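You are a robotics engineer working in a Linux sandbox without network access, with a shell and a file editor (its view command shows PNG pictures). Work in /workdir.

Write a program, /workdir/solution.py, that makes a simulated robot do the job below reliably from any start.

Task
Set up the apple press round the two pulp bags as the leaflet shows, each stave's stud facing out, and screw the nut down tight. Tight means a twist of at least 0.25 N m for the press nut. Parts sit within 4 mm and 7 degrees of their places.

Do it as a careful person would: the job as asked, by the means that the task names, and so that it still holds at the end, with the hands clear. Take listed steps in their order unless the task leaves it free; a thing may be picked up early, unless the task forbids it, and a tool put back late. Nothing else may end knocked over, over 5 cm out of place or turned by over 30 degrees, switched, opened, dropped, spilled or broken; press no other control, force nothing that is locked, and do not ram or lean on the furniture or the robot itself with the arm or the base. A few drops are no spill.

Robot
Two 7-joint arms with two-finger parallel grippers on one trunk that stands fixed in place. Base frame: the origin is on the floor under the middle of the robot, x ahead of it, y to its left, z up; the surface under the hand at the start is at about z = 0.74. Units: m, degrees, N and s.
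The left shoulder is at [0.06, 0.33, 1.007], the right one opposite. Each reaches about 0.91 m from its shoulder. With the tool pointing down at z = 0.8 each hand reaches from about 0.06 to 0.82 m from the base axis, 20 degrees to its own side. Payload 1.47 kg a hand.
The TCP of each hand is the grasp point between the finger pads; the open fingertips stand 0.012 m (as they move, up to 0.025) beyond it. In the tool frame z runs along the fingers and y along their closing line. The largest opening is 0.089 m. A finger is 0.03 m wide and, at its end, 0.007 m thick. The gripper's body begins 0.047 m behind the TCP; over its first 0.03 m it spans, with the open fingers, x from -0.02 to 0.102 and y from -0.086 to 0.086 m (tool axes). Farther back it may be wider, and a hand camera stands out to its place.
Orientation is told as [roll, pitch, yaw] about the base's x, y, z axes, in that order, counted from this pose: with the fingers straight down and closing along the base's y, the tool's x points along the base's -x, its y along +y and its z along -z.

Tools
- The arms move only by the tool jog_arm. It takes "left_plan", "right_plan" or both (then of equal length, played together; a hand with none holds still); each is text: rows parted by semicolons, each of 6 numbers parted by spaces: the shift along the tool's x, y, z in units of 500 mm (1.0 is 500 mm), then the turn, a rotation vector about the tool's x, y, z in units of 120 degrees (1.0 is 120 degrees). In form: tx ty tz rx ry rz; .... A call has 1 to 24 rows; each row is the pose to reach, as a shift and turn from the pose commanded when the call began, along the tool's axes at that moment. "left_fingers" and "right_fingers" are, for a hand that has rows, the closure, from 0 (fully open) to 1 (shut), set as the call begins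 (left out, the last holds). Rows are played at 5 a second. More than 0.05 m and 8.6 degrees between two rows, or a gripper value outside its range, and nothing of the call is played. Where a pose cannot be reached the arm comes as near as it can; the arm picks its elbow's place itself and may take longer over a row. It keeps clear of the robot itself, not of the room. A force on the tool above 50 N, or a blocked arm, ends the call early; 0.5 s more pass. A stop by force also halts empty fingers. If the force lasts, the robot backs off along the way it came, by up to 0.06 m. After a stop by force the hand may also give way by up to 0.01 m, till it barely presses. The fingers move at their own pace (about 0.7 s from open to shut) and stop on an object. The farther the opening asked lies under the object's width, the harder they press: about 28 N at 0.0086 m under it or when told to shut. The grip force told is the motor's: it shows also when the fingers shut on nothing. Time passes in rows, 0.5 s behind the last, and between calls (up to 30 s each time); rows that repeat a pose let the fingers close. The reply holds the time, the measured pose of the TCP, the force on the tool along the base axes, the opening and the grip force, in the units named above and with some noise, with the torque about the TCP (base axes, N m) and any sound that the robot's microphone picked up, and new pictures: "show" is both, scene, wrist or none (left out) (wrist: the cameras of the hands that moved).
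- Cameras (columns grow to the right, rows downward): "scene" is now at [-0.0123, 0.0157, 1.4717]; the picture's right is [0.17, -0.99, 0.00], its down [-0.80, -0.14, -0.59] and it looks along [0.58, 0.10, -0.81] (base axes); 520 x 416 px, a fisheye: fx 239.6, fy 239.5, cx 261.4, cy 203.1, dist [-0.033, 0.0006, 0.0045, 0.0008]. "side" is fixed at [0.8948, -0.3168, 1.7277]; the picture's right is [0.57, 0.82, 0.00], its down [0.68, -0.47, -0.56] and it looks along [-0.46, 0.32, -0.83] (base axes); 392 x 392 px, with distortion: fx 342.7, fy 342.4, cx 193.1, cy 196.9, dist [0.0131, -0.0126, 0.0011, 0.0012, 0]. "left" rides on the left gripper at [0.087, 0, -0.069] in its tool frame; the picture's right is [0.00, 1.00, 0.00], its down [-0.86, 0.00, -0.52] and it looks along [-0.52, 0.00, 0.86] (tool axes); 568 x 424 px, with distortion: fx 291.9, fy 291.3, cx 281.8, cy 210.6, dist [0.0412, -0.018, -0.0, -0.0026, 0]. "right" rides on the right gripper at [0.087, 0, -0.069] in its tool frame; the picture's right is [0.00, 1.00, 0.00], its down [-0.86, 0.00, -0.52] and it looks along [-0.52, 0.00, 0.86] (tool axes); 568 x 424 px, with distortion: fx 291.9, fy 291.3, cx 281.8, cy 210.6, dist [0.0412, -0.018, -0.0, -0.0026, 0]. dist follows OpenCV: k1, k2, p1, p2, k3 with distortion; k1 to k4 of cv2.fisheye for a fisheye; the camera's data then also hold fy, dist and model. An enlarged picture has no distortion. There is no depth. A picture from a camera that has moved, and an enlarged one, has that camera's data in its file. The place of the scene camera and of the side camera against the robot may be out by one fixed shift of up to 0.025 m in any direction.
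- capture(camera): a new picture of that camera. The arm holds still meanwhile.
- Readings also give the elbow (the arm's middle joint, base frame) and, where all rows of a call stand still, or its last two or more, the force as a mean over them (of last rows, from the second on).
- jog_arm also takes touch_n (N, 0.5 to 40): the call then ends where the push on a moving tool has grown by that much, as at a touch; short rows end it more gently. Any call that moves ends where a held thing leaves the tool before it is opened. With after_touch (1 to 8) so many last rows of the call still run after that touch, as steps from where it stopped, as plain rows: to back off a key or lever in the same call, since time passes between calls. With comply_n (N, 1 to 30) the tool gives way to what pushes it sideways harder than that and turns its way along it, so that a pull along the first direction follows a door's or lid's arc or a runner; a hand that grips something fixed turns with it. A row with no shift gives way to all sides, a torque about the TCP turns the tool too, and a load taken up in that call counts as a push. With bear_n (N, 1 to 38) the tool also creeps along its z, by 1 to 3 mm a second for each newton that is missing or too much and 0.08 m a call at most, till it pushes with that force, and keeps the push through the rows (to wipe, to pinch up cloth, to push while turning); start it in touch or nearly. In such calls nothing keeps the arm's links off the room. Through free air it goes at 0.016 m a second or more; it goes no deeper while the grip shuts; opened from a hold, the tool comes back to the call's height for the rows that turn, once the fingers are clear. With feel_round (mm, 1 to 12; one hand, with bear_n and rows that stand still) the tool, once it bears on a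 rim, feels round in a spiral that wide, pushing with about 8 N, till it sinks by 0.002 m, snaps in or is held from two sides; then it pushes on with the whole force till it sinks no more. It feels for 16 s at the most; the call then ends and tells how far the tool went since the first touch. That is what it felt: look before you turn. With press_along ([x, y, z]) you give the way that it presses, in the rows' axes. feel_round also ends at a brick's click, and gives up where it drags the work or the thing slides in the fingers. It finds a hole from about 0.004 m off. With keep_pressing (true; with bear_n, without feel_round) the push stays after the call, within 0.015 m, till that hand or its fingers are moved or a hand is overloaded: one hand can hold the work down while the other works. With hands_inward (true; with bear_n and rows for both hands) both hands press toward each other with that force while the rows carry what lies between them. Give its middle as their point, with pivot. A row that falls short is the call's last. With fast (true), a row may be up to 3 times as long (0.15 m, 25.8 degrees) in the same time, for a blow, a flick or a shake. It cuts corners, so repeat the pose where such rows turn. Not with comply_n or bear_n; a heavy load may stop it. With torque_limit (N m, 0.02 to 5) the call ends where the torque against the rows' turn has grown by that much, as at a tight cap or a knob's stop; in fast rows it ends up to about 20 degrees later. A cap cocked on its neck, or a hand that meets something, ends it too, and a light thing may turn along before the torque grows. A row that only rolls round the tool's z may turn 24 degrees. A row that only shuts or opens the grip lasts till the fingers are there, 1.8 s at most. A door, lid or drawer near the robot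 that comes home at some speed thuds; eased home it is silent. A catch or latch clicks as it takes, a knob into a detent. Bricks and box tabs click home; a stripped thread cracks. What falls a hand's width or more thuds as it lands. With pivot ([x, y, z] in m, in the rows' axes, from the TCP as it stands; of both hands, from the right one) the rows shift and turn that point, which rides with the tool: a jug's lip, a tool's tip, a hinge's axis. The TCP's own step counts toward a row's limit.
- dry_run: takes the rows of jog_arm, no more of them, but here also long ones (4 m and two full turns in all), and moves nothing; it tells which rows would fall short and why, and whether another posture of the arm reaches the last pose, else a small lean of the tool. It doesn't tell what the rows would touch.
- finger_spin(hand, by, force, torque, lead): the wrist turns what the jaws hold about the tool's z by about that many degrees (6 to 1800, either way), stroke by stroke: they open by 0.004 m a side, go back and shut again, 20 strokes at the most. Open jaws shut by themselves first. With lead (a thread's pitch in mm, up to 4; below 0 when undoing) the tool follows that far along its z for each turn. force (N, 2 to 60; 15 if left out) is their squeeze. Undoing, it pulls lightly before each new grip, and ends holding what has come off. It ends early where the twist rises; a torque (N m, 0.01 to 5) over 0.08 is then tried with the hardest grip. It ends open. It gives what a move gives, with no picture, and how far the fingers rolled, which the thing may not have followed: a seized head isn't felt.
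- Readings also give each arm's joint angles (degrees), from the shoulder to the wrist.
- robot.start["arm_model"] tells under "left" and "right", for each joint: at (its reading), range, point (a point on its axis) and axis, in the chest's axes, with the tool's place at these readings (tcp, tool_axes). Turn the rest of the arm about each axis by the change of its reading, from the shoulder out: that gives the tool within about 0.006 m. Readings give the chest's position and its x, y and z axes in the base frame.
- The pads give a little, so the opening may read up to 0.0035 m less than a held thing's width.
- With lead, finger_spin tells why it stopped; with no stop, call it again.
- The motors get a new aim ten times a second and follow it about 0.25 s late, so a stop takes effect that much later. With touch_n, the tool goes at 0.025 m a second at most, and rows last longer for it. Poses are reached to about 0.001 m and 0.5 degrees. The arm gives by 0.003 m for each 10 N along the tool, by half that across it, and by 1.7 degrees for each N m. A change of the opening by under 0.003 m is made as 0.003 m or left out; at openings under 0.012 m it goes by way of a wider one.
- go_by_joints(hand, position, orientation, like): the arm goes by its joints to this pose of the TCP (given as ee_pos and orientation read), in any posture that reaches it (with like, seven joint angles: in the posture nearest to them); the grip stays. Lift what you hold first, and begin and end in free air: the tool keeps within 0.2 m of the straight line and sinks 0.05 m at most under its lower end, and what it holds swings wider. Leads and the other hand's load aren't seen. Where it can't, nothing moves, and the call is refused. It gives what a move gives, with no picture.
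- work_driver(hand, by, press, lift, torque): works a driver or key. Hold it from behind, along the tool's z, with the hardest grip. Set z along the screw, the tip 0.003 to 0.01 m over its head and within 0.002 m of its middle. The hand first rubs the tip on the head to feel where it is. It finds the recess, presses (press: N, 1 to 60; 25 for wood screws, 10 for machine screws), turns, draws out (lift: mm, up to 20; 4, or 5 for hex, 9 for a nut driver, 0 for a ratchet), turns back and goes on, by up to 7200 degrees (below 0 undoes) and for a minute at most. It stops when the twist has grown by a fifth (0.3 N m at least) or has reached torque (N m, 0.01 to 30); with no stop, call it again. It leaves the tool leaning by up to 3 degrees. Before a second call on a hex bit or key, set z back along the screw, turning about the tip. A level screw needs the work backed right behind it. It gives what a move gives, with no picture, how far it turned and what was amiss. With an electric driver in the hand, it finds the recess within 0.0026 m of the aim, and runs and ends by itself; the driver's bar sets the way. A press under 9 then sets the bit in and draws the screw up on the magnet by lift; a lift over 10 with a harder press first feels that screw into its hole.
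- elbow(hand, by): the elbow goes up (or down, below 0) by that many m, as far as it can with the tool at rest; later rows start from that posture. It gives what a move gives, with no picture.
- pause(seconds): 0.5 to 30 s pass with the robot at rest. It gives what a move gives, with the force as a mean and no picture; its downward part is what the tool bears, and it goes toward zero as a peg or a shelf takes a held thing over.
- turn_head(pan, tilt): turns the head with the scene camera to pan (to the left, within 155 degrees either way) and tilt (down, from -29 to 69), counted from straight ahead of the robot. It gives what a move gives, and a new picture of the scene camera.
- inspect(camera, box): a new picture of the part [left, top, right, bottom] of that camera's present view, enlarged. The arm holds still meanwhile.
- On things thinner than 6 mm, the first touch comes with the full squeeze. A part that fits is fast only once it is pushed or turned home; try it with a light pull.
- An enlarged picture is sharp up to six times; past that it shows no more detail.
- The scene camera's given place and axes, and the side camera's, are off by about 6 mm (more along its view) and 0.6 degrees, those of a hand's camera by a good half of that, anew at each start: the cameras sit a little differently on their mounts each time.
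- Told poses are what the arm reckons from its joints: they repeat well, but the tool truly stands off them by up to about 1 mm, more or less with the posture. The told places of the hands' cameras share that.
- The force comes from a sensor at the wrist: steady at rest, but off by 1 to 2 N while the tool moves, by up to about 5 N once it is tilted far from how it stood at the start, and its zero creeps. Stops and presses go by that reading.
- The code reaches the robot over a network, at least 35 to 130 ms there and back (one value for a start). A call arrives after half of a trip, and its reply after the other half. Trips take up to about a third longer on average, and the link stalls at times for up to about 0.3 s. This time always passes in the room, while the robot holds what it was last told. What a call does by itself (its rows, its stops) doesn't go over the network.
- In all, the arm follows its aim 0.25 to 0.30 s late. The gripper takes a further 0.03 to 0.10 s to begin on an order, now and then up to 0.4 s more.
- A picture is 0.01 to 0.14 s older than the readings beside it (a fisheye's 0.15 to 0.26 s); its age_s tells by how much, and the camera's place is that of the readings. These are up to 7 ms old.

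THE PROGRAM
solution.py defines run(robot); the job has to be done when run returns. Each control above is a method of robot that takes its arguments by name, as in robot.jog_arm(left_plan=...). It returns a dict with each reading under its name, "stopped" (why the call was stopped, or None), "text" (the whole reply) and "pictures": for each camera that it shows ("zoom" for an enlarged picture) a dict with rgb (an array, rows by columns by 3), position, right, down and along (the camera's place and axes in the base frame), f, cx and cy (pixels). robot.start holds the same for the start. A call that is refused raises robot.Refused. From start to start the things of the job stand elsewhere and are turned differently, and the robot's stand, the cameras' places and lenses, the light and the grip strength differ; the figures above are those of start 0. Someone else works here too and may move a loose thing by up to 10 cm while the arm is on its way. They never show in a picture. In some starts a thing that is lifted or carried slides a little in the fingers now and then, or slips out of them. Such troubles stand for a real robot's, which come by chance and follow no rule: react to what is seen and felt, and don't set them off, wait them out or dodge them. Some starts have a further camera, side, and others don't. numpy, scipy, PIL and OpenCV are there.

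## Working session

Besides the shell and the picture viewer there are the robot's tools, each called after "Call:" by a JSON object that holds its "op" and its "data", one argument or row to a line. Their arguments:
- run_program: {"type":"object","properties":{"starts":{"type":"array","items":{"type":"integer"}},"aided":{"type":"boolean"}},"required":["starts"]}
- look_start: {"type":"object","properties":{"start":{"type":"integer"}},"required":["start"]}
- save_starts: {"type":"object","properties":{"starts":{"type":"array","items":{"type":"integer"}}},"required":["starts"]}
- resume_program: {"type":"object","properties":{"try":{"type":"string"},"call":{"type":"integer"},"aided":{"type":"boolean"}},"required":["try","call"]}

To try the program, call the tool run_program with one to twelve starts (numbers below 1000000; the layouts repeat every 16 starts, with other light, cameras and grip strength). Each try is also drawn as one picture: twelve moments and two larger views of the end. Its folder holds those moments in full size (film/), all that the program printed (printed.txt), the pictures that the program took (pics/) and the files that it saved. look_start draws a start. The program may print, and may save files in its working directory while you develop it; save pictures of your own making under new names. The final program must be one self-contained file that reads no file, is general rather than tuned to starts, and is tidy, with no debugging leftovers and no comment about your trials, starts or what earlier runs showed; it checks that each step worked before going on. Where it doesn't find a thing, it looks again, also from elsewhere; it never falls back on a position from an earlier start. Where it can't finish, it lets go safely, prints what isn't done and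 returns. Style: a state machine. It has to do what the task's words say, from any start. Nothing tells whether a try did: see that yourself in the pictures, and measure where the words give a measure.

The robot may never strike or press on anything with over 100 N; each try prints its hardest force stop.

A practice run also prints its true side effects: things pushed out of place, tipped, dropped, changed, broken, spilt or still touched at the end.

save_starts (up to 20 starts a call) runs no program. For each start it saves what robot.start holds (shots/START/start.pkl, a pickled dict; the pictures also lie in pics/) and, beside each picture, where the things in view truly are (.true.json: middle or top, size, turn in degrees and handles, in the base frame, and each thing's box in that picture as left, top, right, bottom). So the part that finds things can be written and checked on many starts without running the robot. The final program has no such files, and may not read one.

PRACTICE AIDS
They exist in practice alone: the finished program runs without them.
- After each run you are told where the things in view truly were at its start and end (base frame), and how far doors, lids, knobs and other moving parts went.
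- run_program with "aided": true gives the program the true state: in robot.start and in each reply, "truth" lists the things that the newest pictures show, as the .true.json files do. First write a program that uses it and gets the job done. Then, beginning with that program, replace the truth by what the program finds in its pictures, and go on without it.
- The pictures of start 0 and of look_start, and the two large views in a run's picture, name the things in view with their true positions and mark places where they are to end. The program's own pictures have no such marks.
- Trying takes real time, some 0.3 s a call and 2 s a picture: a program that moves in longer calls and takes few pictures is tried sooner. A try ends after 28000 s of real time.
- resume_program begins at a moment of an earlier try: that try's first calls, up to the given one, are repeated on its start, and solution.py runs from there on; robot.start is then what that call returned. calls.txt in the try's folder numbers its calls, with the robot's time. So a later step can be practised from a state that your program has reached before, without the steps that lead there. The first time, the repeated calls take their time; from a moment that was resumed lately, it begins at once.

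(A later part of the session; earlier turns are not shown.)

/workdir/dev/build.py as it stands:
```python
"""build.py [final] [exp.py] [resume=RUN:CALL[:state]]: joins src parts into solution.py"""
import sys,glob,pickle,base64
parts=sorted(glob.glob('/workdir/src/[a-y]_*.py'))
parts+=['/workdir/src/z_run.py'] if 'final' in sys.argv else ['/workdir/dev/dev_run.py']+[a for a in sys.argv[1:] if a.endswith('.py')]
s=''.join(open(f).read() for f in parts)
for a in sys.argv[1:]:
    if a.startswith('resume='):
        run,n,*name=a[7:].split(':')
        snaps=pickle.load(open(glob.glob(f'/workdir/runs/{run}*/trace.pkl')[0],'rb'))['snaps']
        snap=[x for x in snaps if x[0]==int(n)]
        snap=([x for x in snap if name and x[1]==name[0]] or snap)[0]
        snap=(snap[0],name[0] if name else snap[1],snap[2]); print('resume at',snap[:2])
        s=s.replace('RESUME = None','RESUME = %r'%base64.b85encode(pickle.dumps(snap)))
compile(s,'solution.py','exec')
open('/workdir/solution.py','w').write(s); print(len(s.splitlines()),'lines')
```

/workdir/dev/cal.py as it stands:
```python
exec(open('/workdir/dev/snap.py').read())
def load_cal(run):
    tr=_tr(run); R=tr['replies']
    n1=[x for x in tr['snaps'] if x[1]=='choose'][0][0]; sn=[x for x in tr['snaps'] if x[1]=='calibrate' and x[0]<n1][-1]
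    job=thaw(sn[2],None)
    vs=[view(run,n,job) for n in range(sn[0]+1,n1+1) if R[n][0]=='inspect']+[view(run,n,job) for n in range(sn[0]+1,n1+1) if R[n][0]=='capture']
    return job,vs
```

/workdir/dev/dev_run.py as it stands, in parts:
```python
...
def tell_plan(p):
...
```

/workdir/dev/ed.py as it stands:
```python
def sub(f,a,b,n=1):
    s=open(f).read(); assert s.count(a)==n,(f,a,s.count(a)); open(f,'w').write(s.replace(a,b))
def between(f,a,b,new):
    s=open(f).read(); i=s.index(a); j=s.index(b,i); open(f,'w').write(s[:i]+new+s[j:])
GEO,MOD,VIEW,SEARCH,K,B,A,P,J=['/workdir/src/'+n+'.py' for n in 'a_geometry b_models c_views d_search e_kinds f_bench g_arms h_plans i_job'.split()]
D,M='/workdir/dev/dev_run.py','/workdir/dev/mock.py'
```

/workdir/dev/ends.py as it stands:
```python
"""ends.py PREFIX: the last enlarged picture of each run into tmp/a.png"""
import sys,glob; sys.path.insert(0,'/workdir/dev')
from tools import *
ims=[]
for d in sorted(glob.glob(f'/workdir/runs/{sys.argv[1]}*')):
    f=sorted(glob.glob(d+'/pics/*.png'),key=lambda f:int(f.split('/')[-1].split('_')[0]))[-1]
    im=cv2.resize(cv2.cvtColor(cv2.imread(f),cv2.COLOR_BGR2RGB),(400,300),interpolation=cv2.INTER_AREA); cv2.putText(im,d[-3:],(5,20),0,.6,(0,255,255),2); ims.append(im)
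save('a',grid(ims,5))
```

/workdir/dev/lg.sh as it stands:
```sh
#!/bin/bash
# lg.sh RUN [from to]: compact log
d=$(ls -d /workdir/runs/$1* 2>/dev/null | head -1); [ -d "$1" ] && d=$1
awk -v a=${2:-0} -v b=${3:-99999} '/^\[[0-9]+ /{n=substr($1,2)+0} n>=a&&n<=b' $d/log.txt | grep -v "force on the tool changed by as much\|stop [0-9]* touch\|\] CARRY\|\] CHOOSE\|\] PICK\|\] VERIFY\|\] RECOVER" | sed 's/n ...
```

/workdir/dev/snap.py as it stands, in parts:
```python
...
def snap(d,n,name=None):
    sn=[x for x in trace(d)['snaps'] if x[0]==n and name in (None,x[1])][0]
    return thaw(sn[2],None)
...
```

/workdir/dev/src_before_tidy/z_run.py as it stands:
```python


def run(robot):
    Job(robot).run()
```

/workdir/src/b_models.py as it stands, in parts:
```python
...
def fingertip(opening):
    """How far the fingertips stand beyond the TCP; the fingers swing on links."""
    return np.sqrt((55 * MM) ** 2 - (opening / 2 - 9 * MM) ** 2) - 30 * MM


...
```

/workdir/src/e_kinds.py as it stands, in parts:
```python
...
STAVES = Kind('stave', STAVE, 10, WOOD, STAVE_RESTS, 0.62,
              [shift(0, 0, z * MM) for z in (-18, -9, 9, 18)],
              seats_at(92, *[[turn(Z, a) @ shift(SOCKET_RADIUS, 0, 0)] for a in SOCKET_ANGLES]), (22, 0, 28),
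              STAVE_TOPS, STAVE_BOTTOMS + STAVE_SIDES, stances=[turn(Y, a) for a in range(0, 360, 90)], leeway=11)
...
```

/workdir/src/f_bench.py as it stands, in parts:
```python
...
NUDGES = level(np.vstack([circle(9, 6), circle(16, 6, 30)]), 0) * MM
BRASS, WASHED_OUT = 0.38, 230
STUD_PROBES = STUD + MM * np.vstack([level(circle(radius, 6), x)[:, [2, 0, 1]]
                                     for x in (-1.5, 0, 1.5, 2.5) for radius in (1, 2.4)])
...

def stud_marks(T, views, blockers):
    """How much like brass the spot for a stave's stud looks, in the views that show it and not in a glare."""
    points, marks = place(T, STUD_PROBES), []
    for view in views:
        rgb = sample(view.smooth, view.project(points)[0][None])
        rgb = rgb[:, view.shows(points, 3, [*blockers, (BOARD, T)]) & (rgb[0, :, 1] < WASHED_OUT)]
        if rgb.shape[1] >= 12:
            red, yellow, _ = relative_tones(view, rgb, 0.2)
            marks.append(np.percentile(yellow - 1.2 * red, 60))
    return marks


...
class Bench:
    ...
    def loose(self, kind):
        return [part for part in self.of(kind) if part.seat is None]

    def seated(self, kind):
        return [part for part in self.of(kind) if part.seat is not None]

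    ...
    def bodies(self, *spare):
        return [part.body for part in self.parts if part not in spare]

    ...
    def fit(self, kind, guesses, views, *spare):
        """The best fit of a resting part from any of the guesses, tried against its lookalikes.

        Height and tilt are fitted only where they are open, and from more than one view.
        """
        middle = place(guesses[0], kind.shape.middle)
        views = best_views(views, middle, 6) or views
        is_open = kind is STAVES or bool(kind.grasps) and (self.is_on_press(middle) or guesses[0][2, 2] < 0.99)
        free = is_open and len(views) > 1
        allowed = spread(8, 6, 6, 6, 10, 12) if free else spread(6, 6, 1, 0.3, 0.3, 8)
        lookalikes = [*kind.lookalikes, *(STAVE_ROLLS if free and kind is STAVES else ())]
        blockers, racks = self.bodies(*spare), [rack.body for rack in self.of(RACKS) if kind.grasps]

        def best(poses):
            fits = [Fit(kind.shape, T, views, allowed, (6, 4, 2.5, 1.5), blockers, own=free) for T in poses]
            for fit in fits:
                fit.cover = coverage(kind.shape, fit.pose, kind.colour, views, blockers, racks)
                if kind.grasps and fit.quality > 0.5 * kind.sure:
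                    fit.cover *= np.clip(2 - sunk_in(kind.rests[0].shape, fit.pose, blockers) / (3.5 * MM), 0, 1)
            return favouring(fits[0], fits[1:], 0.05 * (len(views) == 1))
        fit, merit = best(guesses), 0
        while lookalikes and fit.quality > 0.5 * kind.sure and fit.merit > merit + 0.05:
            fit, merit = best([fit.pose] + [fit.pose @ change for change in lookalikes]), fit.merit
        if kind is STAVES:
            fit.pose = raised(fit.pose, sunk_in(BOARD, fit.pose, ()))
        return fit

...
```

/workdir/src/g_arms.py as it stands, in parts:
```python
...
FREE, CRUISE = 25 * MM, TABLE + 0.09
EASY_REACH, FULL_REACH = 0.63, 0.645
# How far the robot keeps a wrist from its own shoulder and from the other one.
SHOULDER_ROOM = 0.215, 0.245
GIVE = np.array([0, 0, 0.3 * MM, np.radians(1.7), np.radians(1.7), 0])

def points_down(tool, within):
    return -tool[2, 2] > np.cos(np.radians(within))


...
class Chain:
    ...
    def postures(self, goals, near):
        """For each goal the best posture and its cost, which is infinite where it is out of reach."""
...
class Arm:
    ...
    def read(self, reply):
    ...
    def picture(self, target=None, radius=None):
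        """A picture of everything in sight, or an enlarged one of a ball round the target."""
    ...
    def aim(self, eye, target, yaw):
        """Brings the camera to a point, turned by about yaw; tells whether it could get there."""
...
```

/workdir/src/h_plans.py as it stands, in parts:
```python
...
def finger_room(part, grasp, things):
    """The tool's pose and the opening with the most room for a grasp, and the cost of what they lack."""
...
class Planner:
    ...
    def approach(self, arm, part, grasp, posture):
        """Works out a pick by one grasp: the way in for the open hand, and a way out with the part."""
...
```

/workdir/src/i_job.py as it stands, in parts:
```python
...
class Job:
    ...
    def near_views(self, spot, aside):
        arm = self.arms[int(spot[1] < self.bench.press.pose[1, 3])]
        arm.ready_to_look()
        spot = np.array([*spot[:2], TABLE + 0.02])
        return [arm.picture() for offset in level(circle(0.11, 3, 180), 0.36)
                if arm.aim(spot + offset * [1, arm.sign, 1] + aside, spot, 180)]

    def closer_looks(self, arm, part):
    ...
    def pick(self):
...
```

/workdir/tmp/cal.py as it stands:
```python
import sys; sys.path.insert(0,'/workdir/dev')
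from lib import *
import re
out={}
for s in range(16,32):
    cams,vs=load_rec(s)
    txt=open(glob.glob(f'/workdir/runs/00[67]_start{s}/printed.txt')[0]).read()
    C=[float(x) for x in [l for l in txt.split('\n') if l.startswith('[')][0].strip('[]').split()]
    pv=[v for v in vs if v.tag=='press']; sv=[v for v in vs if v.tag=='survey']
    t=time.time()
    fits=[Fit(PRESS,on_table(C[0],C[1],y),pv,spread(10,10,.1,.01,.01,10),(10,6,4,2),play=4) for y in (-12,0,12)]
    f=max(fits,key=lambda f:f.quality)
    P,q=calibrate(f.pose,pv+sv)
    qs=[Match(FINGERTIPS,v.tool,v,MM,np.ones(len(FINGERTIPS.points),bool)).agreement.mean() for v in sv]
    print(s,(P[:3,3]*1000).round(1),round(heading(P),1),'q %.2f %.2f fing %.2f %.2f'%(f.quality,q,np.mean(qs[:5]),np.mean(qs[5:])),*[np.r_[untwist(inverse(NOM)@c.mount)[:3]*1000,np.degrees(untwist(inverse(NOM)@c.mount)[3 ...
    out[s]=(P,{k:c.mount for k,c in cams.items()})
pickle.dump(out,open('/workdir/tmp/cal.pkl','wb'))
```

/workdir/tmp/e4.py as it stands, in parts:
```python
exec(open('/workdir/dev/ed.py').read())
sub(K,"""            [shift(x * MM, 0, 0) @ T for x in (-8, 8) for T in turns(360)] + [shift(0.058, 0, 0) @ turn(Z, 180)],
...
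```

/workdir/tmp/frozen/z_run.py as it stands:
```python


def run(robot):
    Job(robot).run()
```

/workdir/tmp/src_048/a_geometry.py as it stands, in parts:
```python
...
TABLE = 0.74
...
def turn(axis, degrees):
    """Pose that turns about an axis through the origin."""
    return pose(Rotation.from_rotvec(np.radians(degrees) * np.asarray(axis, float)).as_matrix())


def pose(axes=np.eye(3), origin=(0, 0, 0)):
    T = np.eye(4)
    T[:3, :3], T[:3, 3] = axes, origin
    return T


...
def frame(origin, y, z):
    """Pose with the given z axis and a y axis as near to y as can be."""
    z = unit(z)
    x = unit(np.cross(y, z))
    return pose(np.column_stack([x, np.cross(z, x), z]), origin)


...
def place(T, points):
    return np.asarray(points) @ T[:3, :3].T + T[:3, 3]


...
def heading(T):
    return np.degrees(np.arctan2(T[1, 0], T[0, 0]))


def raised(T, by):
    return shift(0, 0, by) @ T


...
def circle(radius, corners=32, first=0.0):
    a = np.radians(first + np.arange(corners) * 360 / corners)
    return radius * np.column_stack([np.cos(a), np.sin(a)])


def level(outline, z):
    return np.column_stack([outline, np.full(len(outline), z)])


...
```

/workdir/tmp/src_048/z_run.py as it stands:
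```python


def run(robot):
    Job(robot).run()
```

```bash
cd /workdir && python3 - <<'E'
exec(open('dev/ed.py').read())
sub(B,"def stud_marks(",'''def rolled_on_stud(T):
    """The two ways for a stave that lies about level to rest on its stud and one long edge."""
    along = T[:3, 2] * [1, 1, 0]
    poses = [frame(T[:3, 3], np.cross(Z, along), along) @ turn(Z, a) for a in STUD_ROLLS if abs(T[2, 2]) < 0.3]
    return [raised(U, TABLE - place(U, BOARD.corners)[:, 2].min()) for U in poses]


def stud_marks(''')
sub(B,"BRASS, WASHED_OUT = 0.38, 230\n","BRASS, WASHED_OUT, STUD_ROLLS = 0.38, 230, (-29.5, 29.5)\n")
sub(B,"""            fit, merit = best([fit.pose] + [fit.pose @ change for change in lookalikes]), fit.merit
""","""            rolled = rolled_on_stud(fit.pose) if kind is STAVES else []
            fit, merit = best([fit.pose, *(fit.pose @ change for change in lookalikes), *rolled]), fit.merit
""")
sub(J,"""        spot = np.array([*spot[:2], TABLE + 0.02])
        return [arm.picture() for offset in level(circle(0.11, 3, 180), 0.36)
                if arm.aim(spot + offset * [1, arm.sign, 1] + aside, spot, 180)]
""","""        spot, offsets = np.array([*spot[:2], TABLE + 0.02]), level(circle(0.11, 6, 180), 0.36)[[0, 2, 4, 1, 5, 3]]
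        views = (arm.picture() for offset in offsets if arm.aim(spot + offset * [1, arm.sign, 1] + aside, spot, 180))
        return list(itertools.islice(views, 3))
""")
E
cat > tmp/t24.py <<'E'
exec(open('/workdir/dev/snap.py').read())
job=snap('048_start316',310,'look'); b=job.bench; pl=job.planner; part=job.plan.part
print(job.seats,len(b.loose(STAVES)))
c,p=pl.pick([part],job.seats); print(c,tell_plan(p),p and heading(p.grasp.roll))
for arm in job.arms[:1]:
  for g in STAVES.grasps:
    T=part.pose@g.pose
    if not points_down(T,60): continue
    (q,),(c,)=arm.chain.postures([T],arm.joints)
    fr=finger_room(part,g,b.bodies(part))
    if fr[1]: print(arm.side,(place(g.pose,[0,0,fingertip(g.width)])*1000).round(),T[:3,2],round(heading(g.roll)),'g',round(g.cost,2),'reach',round(c,2),np.degrees(q).round(),'room',round(fr[0],2),c<np.inf and bool(pl.approach(arm,part,g,q)))
E
python3 tmp/t24.py | head -50
```

```text
[9] 1
8.252660301617757 Pick l stave at [300 310 749] tip [-24  -6  42] z [ 0.13 -0.32 -0.94] opening 0.039 way 3 13.999999999999998
left [ 6.  0. -4.] [ 0.44 -0.2  -0.87] 0 g 0.0 reach inf [ -42. -113.  -72.  178.  -42.   85. -130.] room 0.48 False
left [ 6.  0. -4.] [ 0.44 -0.2  -0.87] 0 g 0.0 reach inf [  8. -20.   5. 178. 131.  10. -52.] room 0.48 False
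left [6. 0. 4.] [ 0.44 -0.2  -0.87] 0 g 0.32 reach inf [ -35. -113.  -49.  178.  -22.   84. -131.] room 0.48 False
left [6. 0. 4.] [ 0.44 -0.2  -0.87] 0 g 0.32 reach inf [  7. -19.   3. 177. 128.  10. -51.] room 0.48 False
left [  6.   0. -12.] [ 0.44 -0.2  -0.87] 0 g 0.32 reach inf [ -43. -113.  -78.  178.  -48.   86. -128.] room 0.48 False
left [  6.   0. -12.] [ 0.44 -0.2  -0.87] 0 g 0.32 reach inf [  8. -20.   8. 178. 134.   9. -52.] room 0.48 False
left [ 6.  0. 12.] [ 0.44 -0.2  -0.87] 0 g 0.64 reach inf [ -17. -113.  -13.  178.    6.   82. -128.] room 0.48 False
left [ 6.  0. 12.] [ 0.44 -0.2  -0.87] 0 g 0.64 reach inf [  6. -19.   2. 177. 125.  11. -50.] room 0.48 False
left [  6.   0. -22.] [ 0.44 -0.2  -0.87] 0 g 0.72 reach inf [ -36. -113.  -74.  178.  -47.   87. -123.] room 0.48 False
left [  6.   0. -22.] [ 0.44 -0.2  -0.87] 0 g 0.72 reach inf [-152.  -10. -129.  178. -130.   55.  -55.] room 0.48 False
left [ 6.  0. 22.] [ 0.44 -0.2  -0.87] 0 g 1.04 reach inf [  26. -113.   50.  178.   52.   87. -115.] room 0.48 False
left [ 6.  0. 22.] [ 0.44 -0.2  -0.87] 0 g 1.04 reach inf [  4. -18.   1. 177. 121.  12. -49.] room 0.48 False
left [  6.   0. -34.] [ 0.44 -0.2  -0.87] 0 g 1.2 reach inf [ -29. -113.  -55.  178.  -32.   89. -119.] room 0.48 False
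left [  6.   0. -34.] [ 0.44 -0.2  -0.87] 0 g 1.2 reach inf [  44.  -24.  -64.  173. -167.    4. -150.] room 0.48 False
left [ 6.  0. 34.] [ 0.44 -0.2  -0.87] 0 g 1.52 reach inf [  -6.  -51.  -26.  178.   13.   11. -153.] room 0.48 False
left [ 6.  0. 34.] [ 0.44 -0.2  -0.87] 0 g 1.52 reach inf [  1. -17.  -0. 176. 116.  13. -48.] room 0.48 False
left [ 6.  0. 46.] [ 0.44 -0.2  -0.87] 0 g 2.0 reach 4.28 [ -1. -16.  -3. 175. 112.  14. 132.] room 0.48 False
left [ 6.  0. 46.] [ 0.44 -0.2  -0.87] 0 g 2.0 reach 3.76 [  8. -16. -12. 174. 113.  11. -50.] room 0.48 False
left [ 4.  1. -4.] [ 0.24 -0.11 -0.97] 14 g 1.0 reach 4.38 [ 77. -22. -57. 169. 114. -19. 147.] room 0.85 False
left [ 4.  1. -4.] [ 0.24 -0.11 -0.97] 14 g 1.0 reach inf [  6. -30.  10. 178.  43.  11.  39.] room 0.85 False
left [ 1.  0. -4.] [ 0.33  0.11 -0.94] 14 g 1.23 reach inf [  9. -51. -10. 178. -41.  23. -75.] room 0.16 False
left [ 1.  0. -4.] [ 0.33  0.11 -0.94] 14 g 1.23 reach inf [ -44.  -20.   46.  168. -135.   -9. -154.] room 0.16 False
left [ 4.  1. 14.] [ 0.24 -0.11 -0.97] 14 g 1.72 reach inf [   7.  -28.   -6.  178.   22.    8. -135.] room 0.99 False
left [ 4.  1. 14.] [ 0.24 -0.11 -0.97] 14 g 1.72 reach inf [  4. -24.   7. 178.  47.   9.  30.] room 0.99 False
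left [ 1.  0. 14.] [ 0.33  0.11 -0.94] 14 g 1.95 reach inf [ -4. -35.  -4. 178. -50.   8. -72.] room 0.69 False
left [ 1.  0. 14.] [ 0.33  0.11 -0.94] 14 g 1.95 reach inf [ -45.  -16.   42.  167. -139.   -8. -156.] room 0.69 False
left [  4.   1. -22.] [ 0.24 -0.11 -0.97] 14 g 1.72 reach inf [   9.  -45.   -2.  178.    9.   18. -116.] room 0.24 False
left [  4.   1. -22.] [ 0.24 -0.11 -0.97] 14 g 1.72 reach inf [   5.   -6.  -16.  164. -145.  -12. -160.] room 0.24 False
left [  1.   0. -22.] [ 0.13 -0.32 -0.94] 14 g 1.95 reach inf [  12.  -26.  -15.  178.   38.   21. -154.] room 0.55 False
left [  1.   0. -22.] [ 0.13 -0.32 -0.94] 14 g 1.95 reach inf [  1. -24.   1. 178.  51.  25.  18.] room 0.55 False
left [  1.   0. -22.] [ 0.33  0.11 -0.94] 14 g 1.95 reach inf [ 18. -66. -11. 178. -37.  36. -73.] room 0.0 False
left [  1.   0. -22.] [ 0.33  0.11 -0.94] 14 g 1.95 reach inf [ -43.  -23.   51.  169. -131.  -11. -153.] room 0.0 False
left [ 1.  0. 36.] [ 0.13 -0.32 -0.94] 14 g 2.83 reach 3.93 [  13.  -18.  -31.  174.   29.   23. -161.] room 0.16 True
left [ 1.  0. 36.] [ 0.13 -0.32 -0.94] 14 g 2.83 reach 2.07 [-12. -15.  -2. 172.  46.  28.   8.] room 0.16 True
left [  4.   1. -40.] [ 0.24 -0.11 -0.97] 14 g 2.44 reach inf [  12.  -62.   -2.  178.    4.   31. -107.] room 0.0 False
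left [  4.   1. -40.] [ 0.24 -0.11 -0.97] 14 g 2.44 reach inf [   1.   -8.   -6.  165. -146.  -12. -154.] room 0.0 False
left [  1.   0. -40.] [ 0.13 -0.32 -0.94] 14 g 2.67 reach inf [  12.  -28.   -8.  178.   43.   22. -152.] room 0.0 False
left [  1.   0. -40.] [ 0.13 -0.32 -0.94] 14 g 2.67 reach inf [  5. -27.   2. 178.  53.  24.  22.] room 0.0 False
left [  1.   0. -40.] [ 0.33  0.11 -0.94] 14 g 2.67 reach inf [ 24. -59.  -9. 178. -39.  32. -64.] room 0.0 False
left [  1.   0. -40.] [ 0.33  0.11 -0.94] 14 g 2.67 reach inf [ -43.  -27.   56.  169. -126.  -14. -151.] room 0.0 False
```

```bash
cd /workdir && python3 - <<'E'
exec(open('dev/ed.py').read())
sub(A,"# How far the robot keeps a wrist from its own shoulder and from the other one.\nSHOULDER_ROOM = 0.215, 0.245\n","")
sub(A,"EASY_REACH, FULL_REACH = 0.63, 0.645\n","EASY_REACH, FULL_REACH, SHOULDER_ROOM = 0.63, 0.645, 0.215\n")
s=open('tmp/t24.py').read().replace("job.arms[:1]","job.arms").replace("if fr[1]:","if fr[1] and c<np.inf:")
open('tmp/t24.py','w').write(s)
E
python3 tmp/t24.py | head -50; cat tmp/benchall_new2.out | wc -l
```

```text
[9] 1
8.252660301617757 Pick l stave at [300 310 749] tip [-24  -6  42] z [ 0.13 -0.32 -0.94] opening 0.039 way 3 13.999999999999998
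left [ 6.  0. 46.] [ 0.44 -0.2  -0.87] 0 g 2.0 reach 4.28 [ -1. -16.  -3. 175. 112.  14. 132.] room 0.48 False
left [ 6.  0. 46.] [ 0.44 -0.2  -0.87] 0 g 2.0 reach 3.76 [  8. -16. -12. 174. 113.  11. -50.] room 0.48 False
left [ 4.  1. -4.] [ 0.24 -0.11 -0.97] 14 g 1.0 reach 4.38 [ 77. -22. -57. 169. 114. -19. 147.] room 0.85 False
left [ 1.  0. 36.] [ 0.13 -0.32 -0.94] 14 g 2.83 reach 3.93 [  13.  -18.  -31.  174.   29.   23. -161.] room 0.16 True
left [ 1.  0. 36.] [ 0.13 -0.32 -0.94] 14 g 2.83 reach 2.07 [-12. -15.  -2. 172.  46.  28.   8.] room 0.16 True
right [ 4.  1. -4.] [ 0.24 -0.11 -0.97] 14 g 1.0 reach 1.61 [  67.   59.   13.   60.  -28.   66. -158.] room 0.85 False
right [ 4.  1. -4.] [ 0.24 -0.11 -0.97] 14 g 1.0 reach 0.42 [ 75.  58.  -0.  61. -16.  64.  17.] room 0.85 False
22
```

```bash
cd /workdir && cat > exp/stop_staves.py <<'E'

STOP_AFTER = lambda job, name: len(job.bench.seated(STAVES)) == 10 and name == 'choose'
E
python3 dev/build.py exp/stop_staves.py resume=048_start316:310:choose
```

```text
resume at (310, 'choose')
2681 lines
```

Call:
{"op": "resume_program", "data": {
  "try": "048_start316",
  "call": 310
}}

```text
start 316: the program ran to its end; ended at 713 s after 31 calls; force stops 0; side effects: none; picture: runs/050_start316/film.png
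truly, at the start (base frame, m): pulp bag middle [0.39, 0.29, 0.784], turned 89.0 degrees; half plate middle [0.35, 0.485, 0.761], turned 26.0 degrees; pulp bag middle [0.388, 0.208, 0.784], turned -91.0 degrees; half plate middle [0.335, -0.458, 0.761], turned -56.0 degrees; stave middle [0.499, 0.364, 0.746], turned 173.0 degrees; stave middle [0.585, 0.435, 0.746], turned 54.0 degrees; stave middle [0.494, 0.248, 0.754], turned 142.0 degrees; stave middle [0.498, 0.139, 0.777], turned 172.0 degrees; stave middle [0.3, 0.309, 0.749], turned -25.0 degrees; stave middle [0.602, -0.296, 0.746], turned 161.0 degrees; stave middle [0.558, -0.138, 0.768], turned 93.0 degrees; stave middle [0.465, -0.466, 0.746], turned -170.0 degrees; stave middle [0.53, -0.381, 0.796], turned 179.0 degrees; stave middle [0.618, -0.164, 0.748], turned 165.0 degrees; press hoop middle [0.353, -0.263, 0.748], turned 0.0 degrees; bridge block middle [0.262, 0.063, 0.752], turned -90.0 degrees
truly, at the end (base frame, m): pulp bag middle [0.485, 0.03, 0.816], turned 91.0 degrees; half plate middle [0.35, 0.485, 0.761], turned 26.0 degrees; pulp bag middle [0.486, -0.03, 0.816], turned -91.0 degrees; half plate middle [0.335, -0.458, 0.761], turned -56.0 degrees; stave middle [0.446, 0.053, 0.832], turned -144.0 degrees; stave middle [0.523, -0.053, 0.832], turned 37.0 degrees; stave middle [0.485, 0.065, 0.832], turned -180.0 degrees; stave middle [0.423, -0.02, 0.832], turned -72.0 degrees; stave middle [0.547, -0.02, 0.832], turned 72.0 degrees; stave middle [0.423, 0.02, 0.832], turned -108.0 degrees; stave middle [0.446, -0.053, 0.832], turned -36.0 degrees; stave middle [0.523, 0.053, 0.832], turned 145.0 degrees; stave middle [0.547, 0.02, 0.832], turned 108.0 degrees; stave middle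 [0.584, -0.153, 0.746], turned 157.0 degrees; press hoop middle [0.353, -0.263, 0.748], turned 0.0 degrees; bridge block middle [0.262, 0.063, 0.752], turned -90.0 degrees
```

```bash
cd /workdir && W=175 bash dev/lg.sh 050_start316 | head -70
```

```text
[310 t=648,3] LOOK Pick l stave at [300 310 749] tip [-24 -6 42] z [0.13 -0.32 -0.94] o0.039 way 3
 stud False flip 0 [nan nan 0.13 0.11]
 refit stave True q 0.858 c 0.996 n 143.0 [-0.3 0.1 -0.3 0.3 0.2 -0.5]
 ease [0.2 0.3 -0.6 -0.2 -0. 0.1] [-0.1 0.3 0.6]
 grip 31.1 [-0.2 -0.1 0.7] [0.2 0.4 0.2]
[319 t=665,4] HAND_OVER HandOver l stave at [366 311 869] tip [385 240 941] z [0. -0.81 -0.59]
 load stave q 0.867 n 125.0 [0.4 -1.4 -1.1 -0.2 0. -14.3]
 stud True flip 180 [0.78 -0. 0.03 -0.01]
[322 t=670,13] HAND_OVER HandOver l stave at [386 188 948] tip [384 240 941] z [-0. -0.81 -0.59]
 load stave q 0.862 n 106.0 [0.1 0.1 -0.1 -0.1 0.2 -0.2]
 stud True flip 0 [0.78 -0. -0.09 0.05]
 ease [0.6 -0.8 0. -0. 0.1 -0.1] [0.4 0.4 0.2]
 grip 10.1 [0.5 0.6 0.1] [-0.3 0.1 0.2]
[329 t=691,15] LINE_UP Placing r stave at [387 188 948] tip [545 -13 893] z [-0.11 -0.34 -0.93] o0.02 seat 9
 load stave q 0.868 n 99.0 [-0.4 -0.1 -0.1 0.2 -0.3 0.3]
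 press press base q 0.861 n 160.0 [-0.3 -0.3 -0. 0. -0. 0. ]
[336 t=705,17] SEAT 
 feel True [-2.6 -0.2 -7.8 0.2 0.1 -0. ] [0.1 0.5 0.6 -0.08 0.01 -0.02]
 seated stave True q 0.809 n 87.0 [0.7 0.8 -0. 1. 0.1 -0.1]
END 341 713.1 16.966
```

```bash
cd /workdir && ls runs/048_start316 runs/050_start316 | head -30; W=150 bash dev/lg.sh 048_start316 256 285; python3 dev/ends.py 048_start316; tail -3 runs/048_start316/printed.txt
```

```text
runs/048_start316:
calls.txt
film
film.png
log.txt
pics
printed.txt
solution.py
trace.pkl

runs/050_start316:
calls.txt
film
film.png
log.txt
pics
printed.txt
solution.py
trace.pkl
[256 t=531,127] LOOK Pick r stave at [618 -164 747] tip [-22 0 -4] z [-0.22 0.09 -0.97] o0.039 way 2
 stud False flip 0 [nan nan 0.08 0.13]
 refit stave True q 0.762 c 0.948 n 101.0 [0.9 3.5 -0.7 -1.1 0.2 0. ]
 ease [-0.2 0.2 -0.4 0.1 0.1 -0. ] [0.3 0.3 -0.3]
 grip 30.8 [0.2 0.4 -0.2] [-0.5 -0.2 0.2]
[265 t=548,136] HAND_OVER HandOver r stave at [614 -163 868] tip [376 175 964] z [0.32 0.56 -0.77]
 load stave q 0.883 n 127.0 [1.5 -0.9 1.2 0.3 -3. -13.5]
 stud True flip 0 [0.73 0.03 nan 0.06]
 ease [-0.2 0.2 -0.4 -0.2 0. 0.1] [-0.2 -0.1 0.7]
 grip 10.1 [0. 0.1 0.7] [0.2 0.1 -0.4]
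[274 t=573,137] LINE_UP Placing l stave at [388 193 947] tip [480 -62 894] z [0.36 0. -0.93] o0.02 seat 7
 load stave q 0.864 n 83.0 [-0.2 0.1 -0.7 -0.5 0.3 -0.2]
 press press base q 0.886 n 172.0 [-0.3 -0.5 -0.1 0. 0. -0.1]
[279 t=582,138] SEAT 
 feel True [-3.4 0.4 -7.5 -0.2 0.1 -0.1] [-0.8 -0.2 0.6 0.01 0. 0.01]
 seated stave True q 0.799 n 81.0 [0.3 0. -0.2 -0.7 0. -0.1]
[284 t=590,140] LOOK Pick l stave at [585 435 747] tip [-20 0 -34] z [0.08 -0.03 -1. ] o0.039 way 2
 stud False flip 0 [nan nan 0.1 0.11]
 refit stave True q 0.898 c 0.996 n 92.0 [-0. -0.8 0.8 0.2 -0.1 -0. ]
PICK: the right arm fell short
PICK: the right hand missed the stave
The press is set up and the nut is tight.
```

View /workdir/runs/048_start316/film.png

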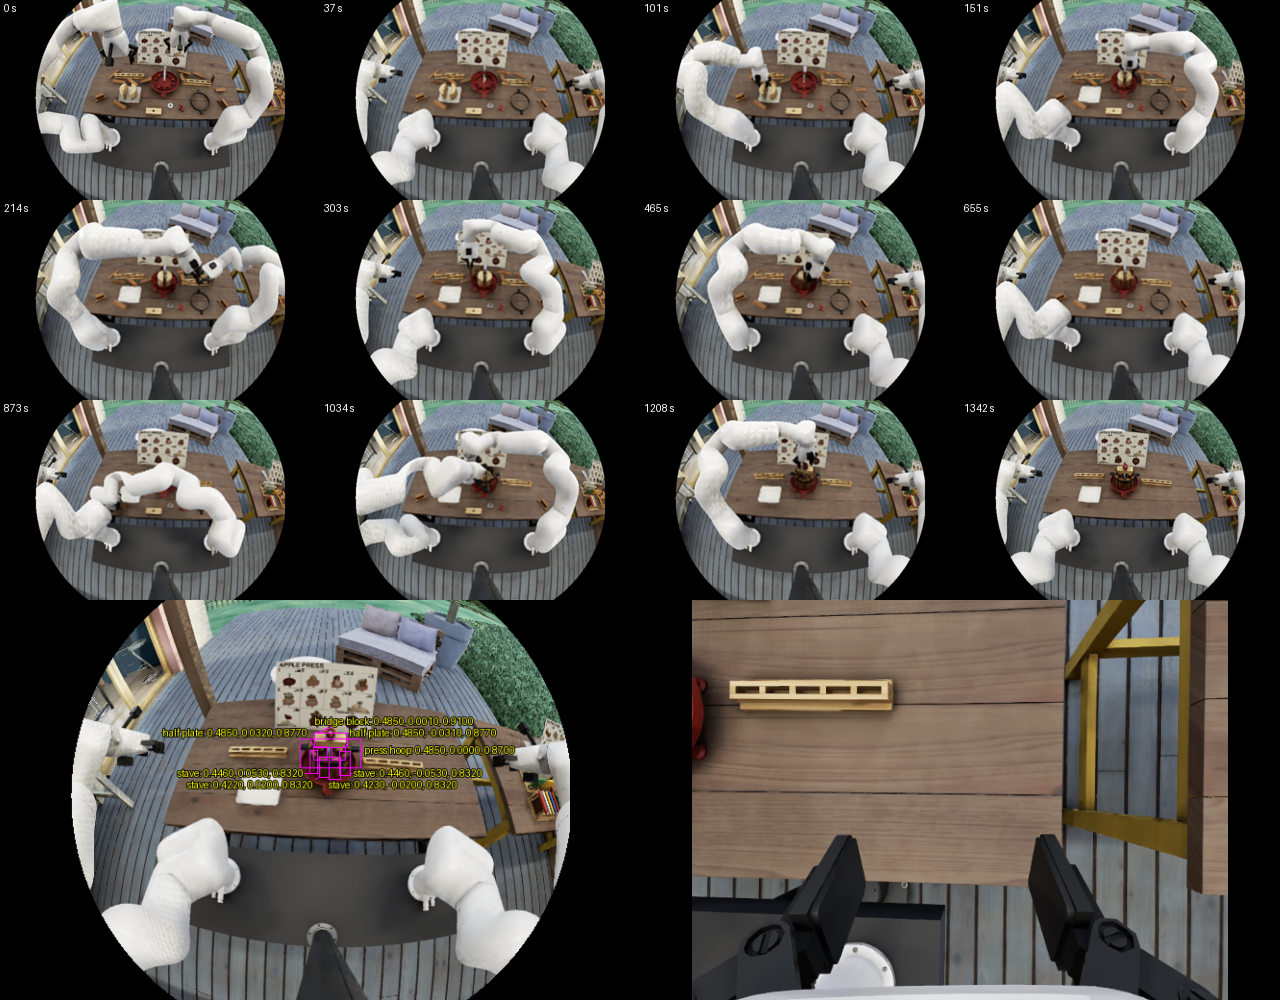

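```bash
cd /workdir && timeout 560 sh -c 'while pgrep -f dev/bench.py >/dev/null; do sleep 5; done'; wc -l tmp/benchall_new2.out; grep -c "MISSING\|OFF" tmp/benchall_new1.out;  grep "MISSING\|OFF" tmp/benchall_new1.out | cut -c1-110; echo; grep "MISSING\|OFF" tmp/benchall_new2.out | cut -c1-110
```

```text
72 tmp/benchall_new2.out
18
032 101 45s MISSING bag 1 | bag 70/93 stav 69/99
032 100 38s OFF bag [342. 298. 782.] 10 | bag 43/86
032 107 30s OFF bag [391. 301. 783.] 8 | bag 47/93
032 105 27s MISSING washer 1 |
033 214 33s OFF bag [404. 372. 783.] 17 | bag 45/87
034 217 31s MISSING washer 1 |
034 219 38s OFF bag [ 688. -669.  782.] 944 | hoop 69/66 bag 47/92 bag 52/29
034 223 36s OFF bag [461. 213. 783.] 11 | bag 70/95 bag 46/91
037 233 32s MISSING washer 1 | bag 63/91 bag 59/88
037 228 40s MISSING bag 1 | bag 68/94 stav 67/99 stav 64/98
037 239 36s OFF stave [350.  97. 750.] 12 | bag 67/96 bag 67/95 stav 65/78
038 308 34s OFF bag [344. 298. 783.] 8 | bag 46/91
041 310 37s OFF bag [412. 376. 782.] 9 | bag 65/69 bag 48/88
041 314 33s OFF bag [384. 374. 783.] 14 | bag 45/87
041 313 64s MISSING washer 1 | bag 66/63 nut 69/100 stav 77/47 bag 64/70 hoop 66/57 stav 69/82 stav 66/79
041 318 45s OFF bag [362. 193. 782.] 8 | bag 65/87 stav 67/96 bag 39/87
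047 414 43s OFF bag [354. 272. 783.] 17 | bag 68/93 half 69/93 bag 45/86
047 492 38s OFF stave [ 527. -389.  797.] 8 | bag 66/94 stav 54/71

032 104 70s OFF bag [411. 143. 784.] 9 | leaf 68/98 bag 66/92 hoop 69/69 wash 68/89 nut 62/99 half 69/95 half 
032 105 27s MISSING washer 1 |
033 214 37s MISSING bag 1 | bag 67/95
034 217 35s MISSING washer 1 |
037 233 47s MISSING bag 2 MISSING washer 1 |
037 239 39s OFF stave [350.  97. 750.] 12 | bag 67/95 bag 67/95 stav 65/77
038 305 59s MISSING bag 1 | bag 63/86 stav 63/94
041 313 62s MISSING washer 1 | bag 66/63 nut 69/100 stav 77/47 bag 62/70 hoop 66/57 stav 69/82 stav 67/78
041 318 41s MISSING bag 1 | bag 65/87 stav 67/96
041 319 38s MISSING bag 1 | bag 65/89
047 415 61s MISSING bag 1 | bag 59/94 nut 67/96 stav 69/85
047 492 41s OFF stave [ 527. -389.  797.] 8 | bag 67/94 stav 54/71
```

```bash
cd /workdir; ls; ls src dev; wc -l src/*; cat dev/bench.py
```

```text
dev
exp
pics
runs
shots
solution.py
src
start0
tmp
dev:
basic.py
bench.py
benchall.sh
build.py
cal.py
calls.py
dev_run.py
drops.py
ed.py
ends.py
kin0.py
layouts.py
lean.py
lg.sh
lib.py
loads.py
looks.py
maps.py
mock.py
mocks.sh
mont.py
mosaics.py
pics.py
pix.py
pixprep.py
pixscore.py
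sb.sh
slides.py
snap.py
src_before_tidy
stress.py
tilts.py
times.py
tools.py
top.py

src:
a_geometry.py
b_models.py
c_views.py
d_search.py
e_kinds.py
f_bench.py
g_arms.py
h_plans.py
i_job.py
z_run.py
   215 src/a_geometry.py
   138 src/b_models.py
   253 src/c_views.py
   173 src/d_search.py
   153 src/e_kinds.py
   266 src/f_bench.py
   523 src/g_arms.py
   256 src/h_plans.py
   521 src/i_job.py
     4 src/z_run.py
  2502 total
"""bench.py RUN...: detection on recorded first surveys (recalibrated, cached)"""
exec(open('/workdir/dev/cal.py').read())
NM={'pulp bag':'bag','press hoop':'hoop','bridge block':'bridge'}
def load_survey(run,fresh=False):
    job,vs=load_cal(run); tr=_tr(run); R=tr['replies']
    cams=[a.camera for a in job.arms]; f=f'/workdir/tmp/cal_{run}.pkl'
    if fresh or not os.path.exists(f):
        press,q=calibrate(job.bench.press.pose,vs)
        pickle.dump((press,q,[c.mount for c in cams]),open(f,'wb'))
    press,q,mounts=pickle.load(open(f,'rb'))
    for c,m in zip(cams,mounts): c.mount=m
    wide=[v for v in vs if abs(v.f-v.camera.f)<1]
    for c in cams: c.learn_colours([v for v in wide if v.camera is c])
    st=int(run.split('start')[1])
    return press,wide,truth(st)
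def detect(run):
    press,wide,th=load_survey(run)
    b=Bench(); b.press.pose=press; mid=b.press.pose[:3,3]+.03*X; t0=time.process_time()
    b.survey(wide,mid[:2]-[.38,.7],mid[:2]+[.38,.7])
    return b,wide,th,time.process_time()-t0
if __name__=='__main__':
    def note(*a): pass
    for run in sys.argv[1:]:
        b,wide,th,cpu=detect(run); out=[]
        for k in KINDS[1:]:
            if b.missing(k): out.append(f'MISSING {k.name} {b.missing(k)}')
        qs=[]
        for p in b.parts[1:]:
            f=Fit(p.shape,p.pose,best_views(wide,p.middle,6),spread(1,1,1,.5,.5,.5),(1.5,1),b.bodies(p)); c=coverage(p.shape,p.pose,p.kind.colour,best_views(wide,p.middle,6),b.bodies(p))
            ts=[t for t in th if NM.get(t['name'],t['name'])==p.kind.name]
            if ts:
                d=min(np.linalg.norm(np.array(t['centre'])-p.middle) for t in ts)
                if d>.008: out.append(f'OFF {p.kind.name} {(p.middle*1000).round()} {d*1000:.0f}')
            if f.quality<.7 or c<.5: qs.append(f'{p.kind.name[:4]} {f.quality*100:.0f}/{c*100:.0f}')
        print(run[:3],run[9:],f'{cpu:.0f}s',*out,'|',*qs,flush=True)
        pickle.dump([(p.kind.name,p.pose) for p in b.parts],open(f'/workdir/tmp/found_{run}.pkl','wb'))
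```

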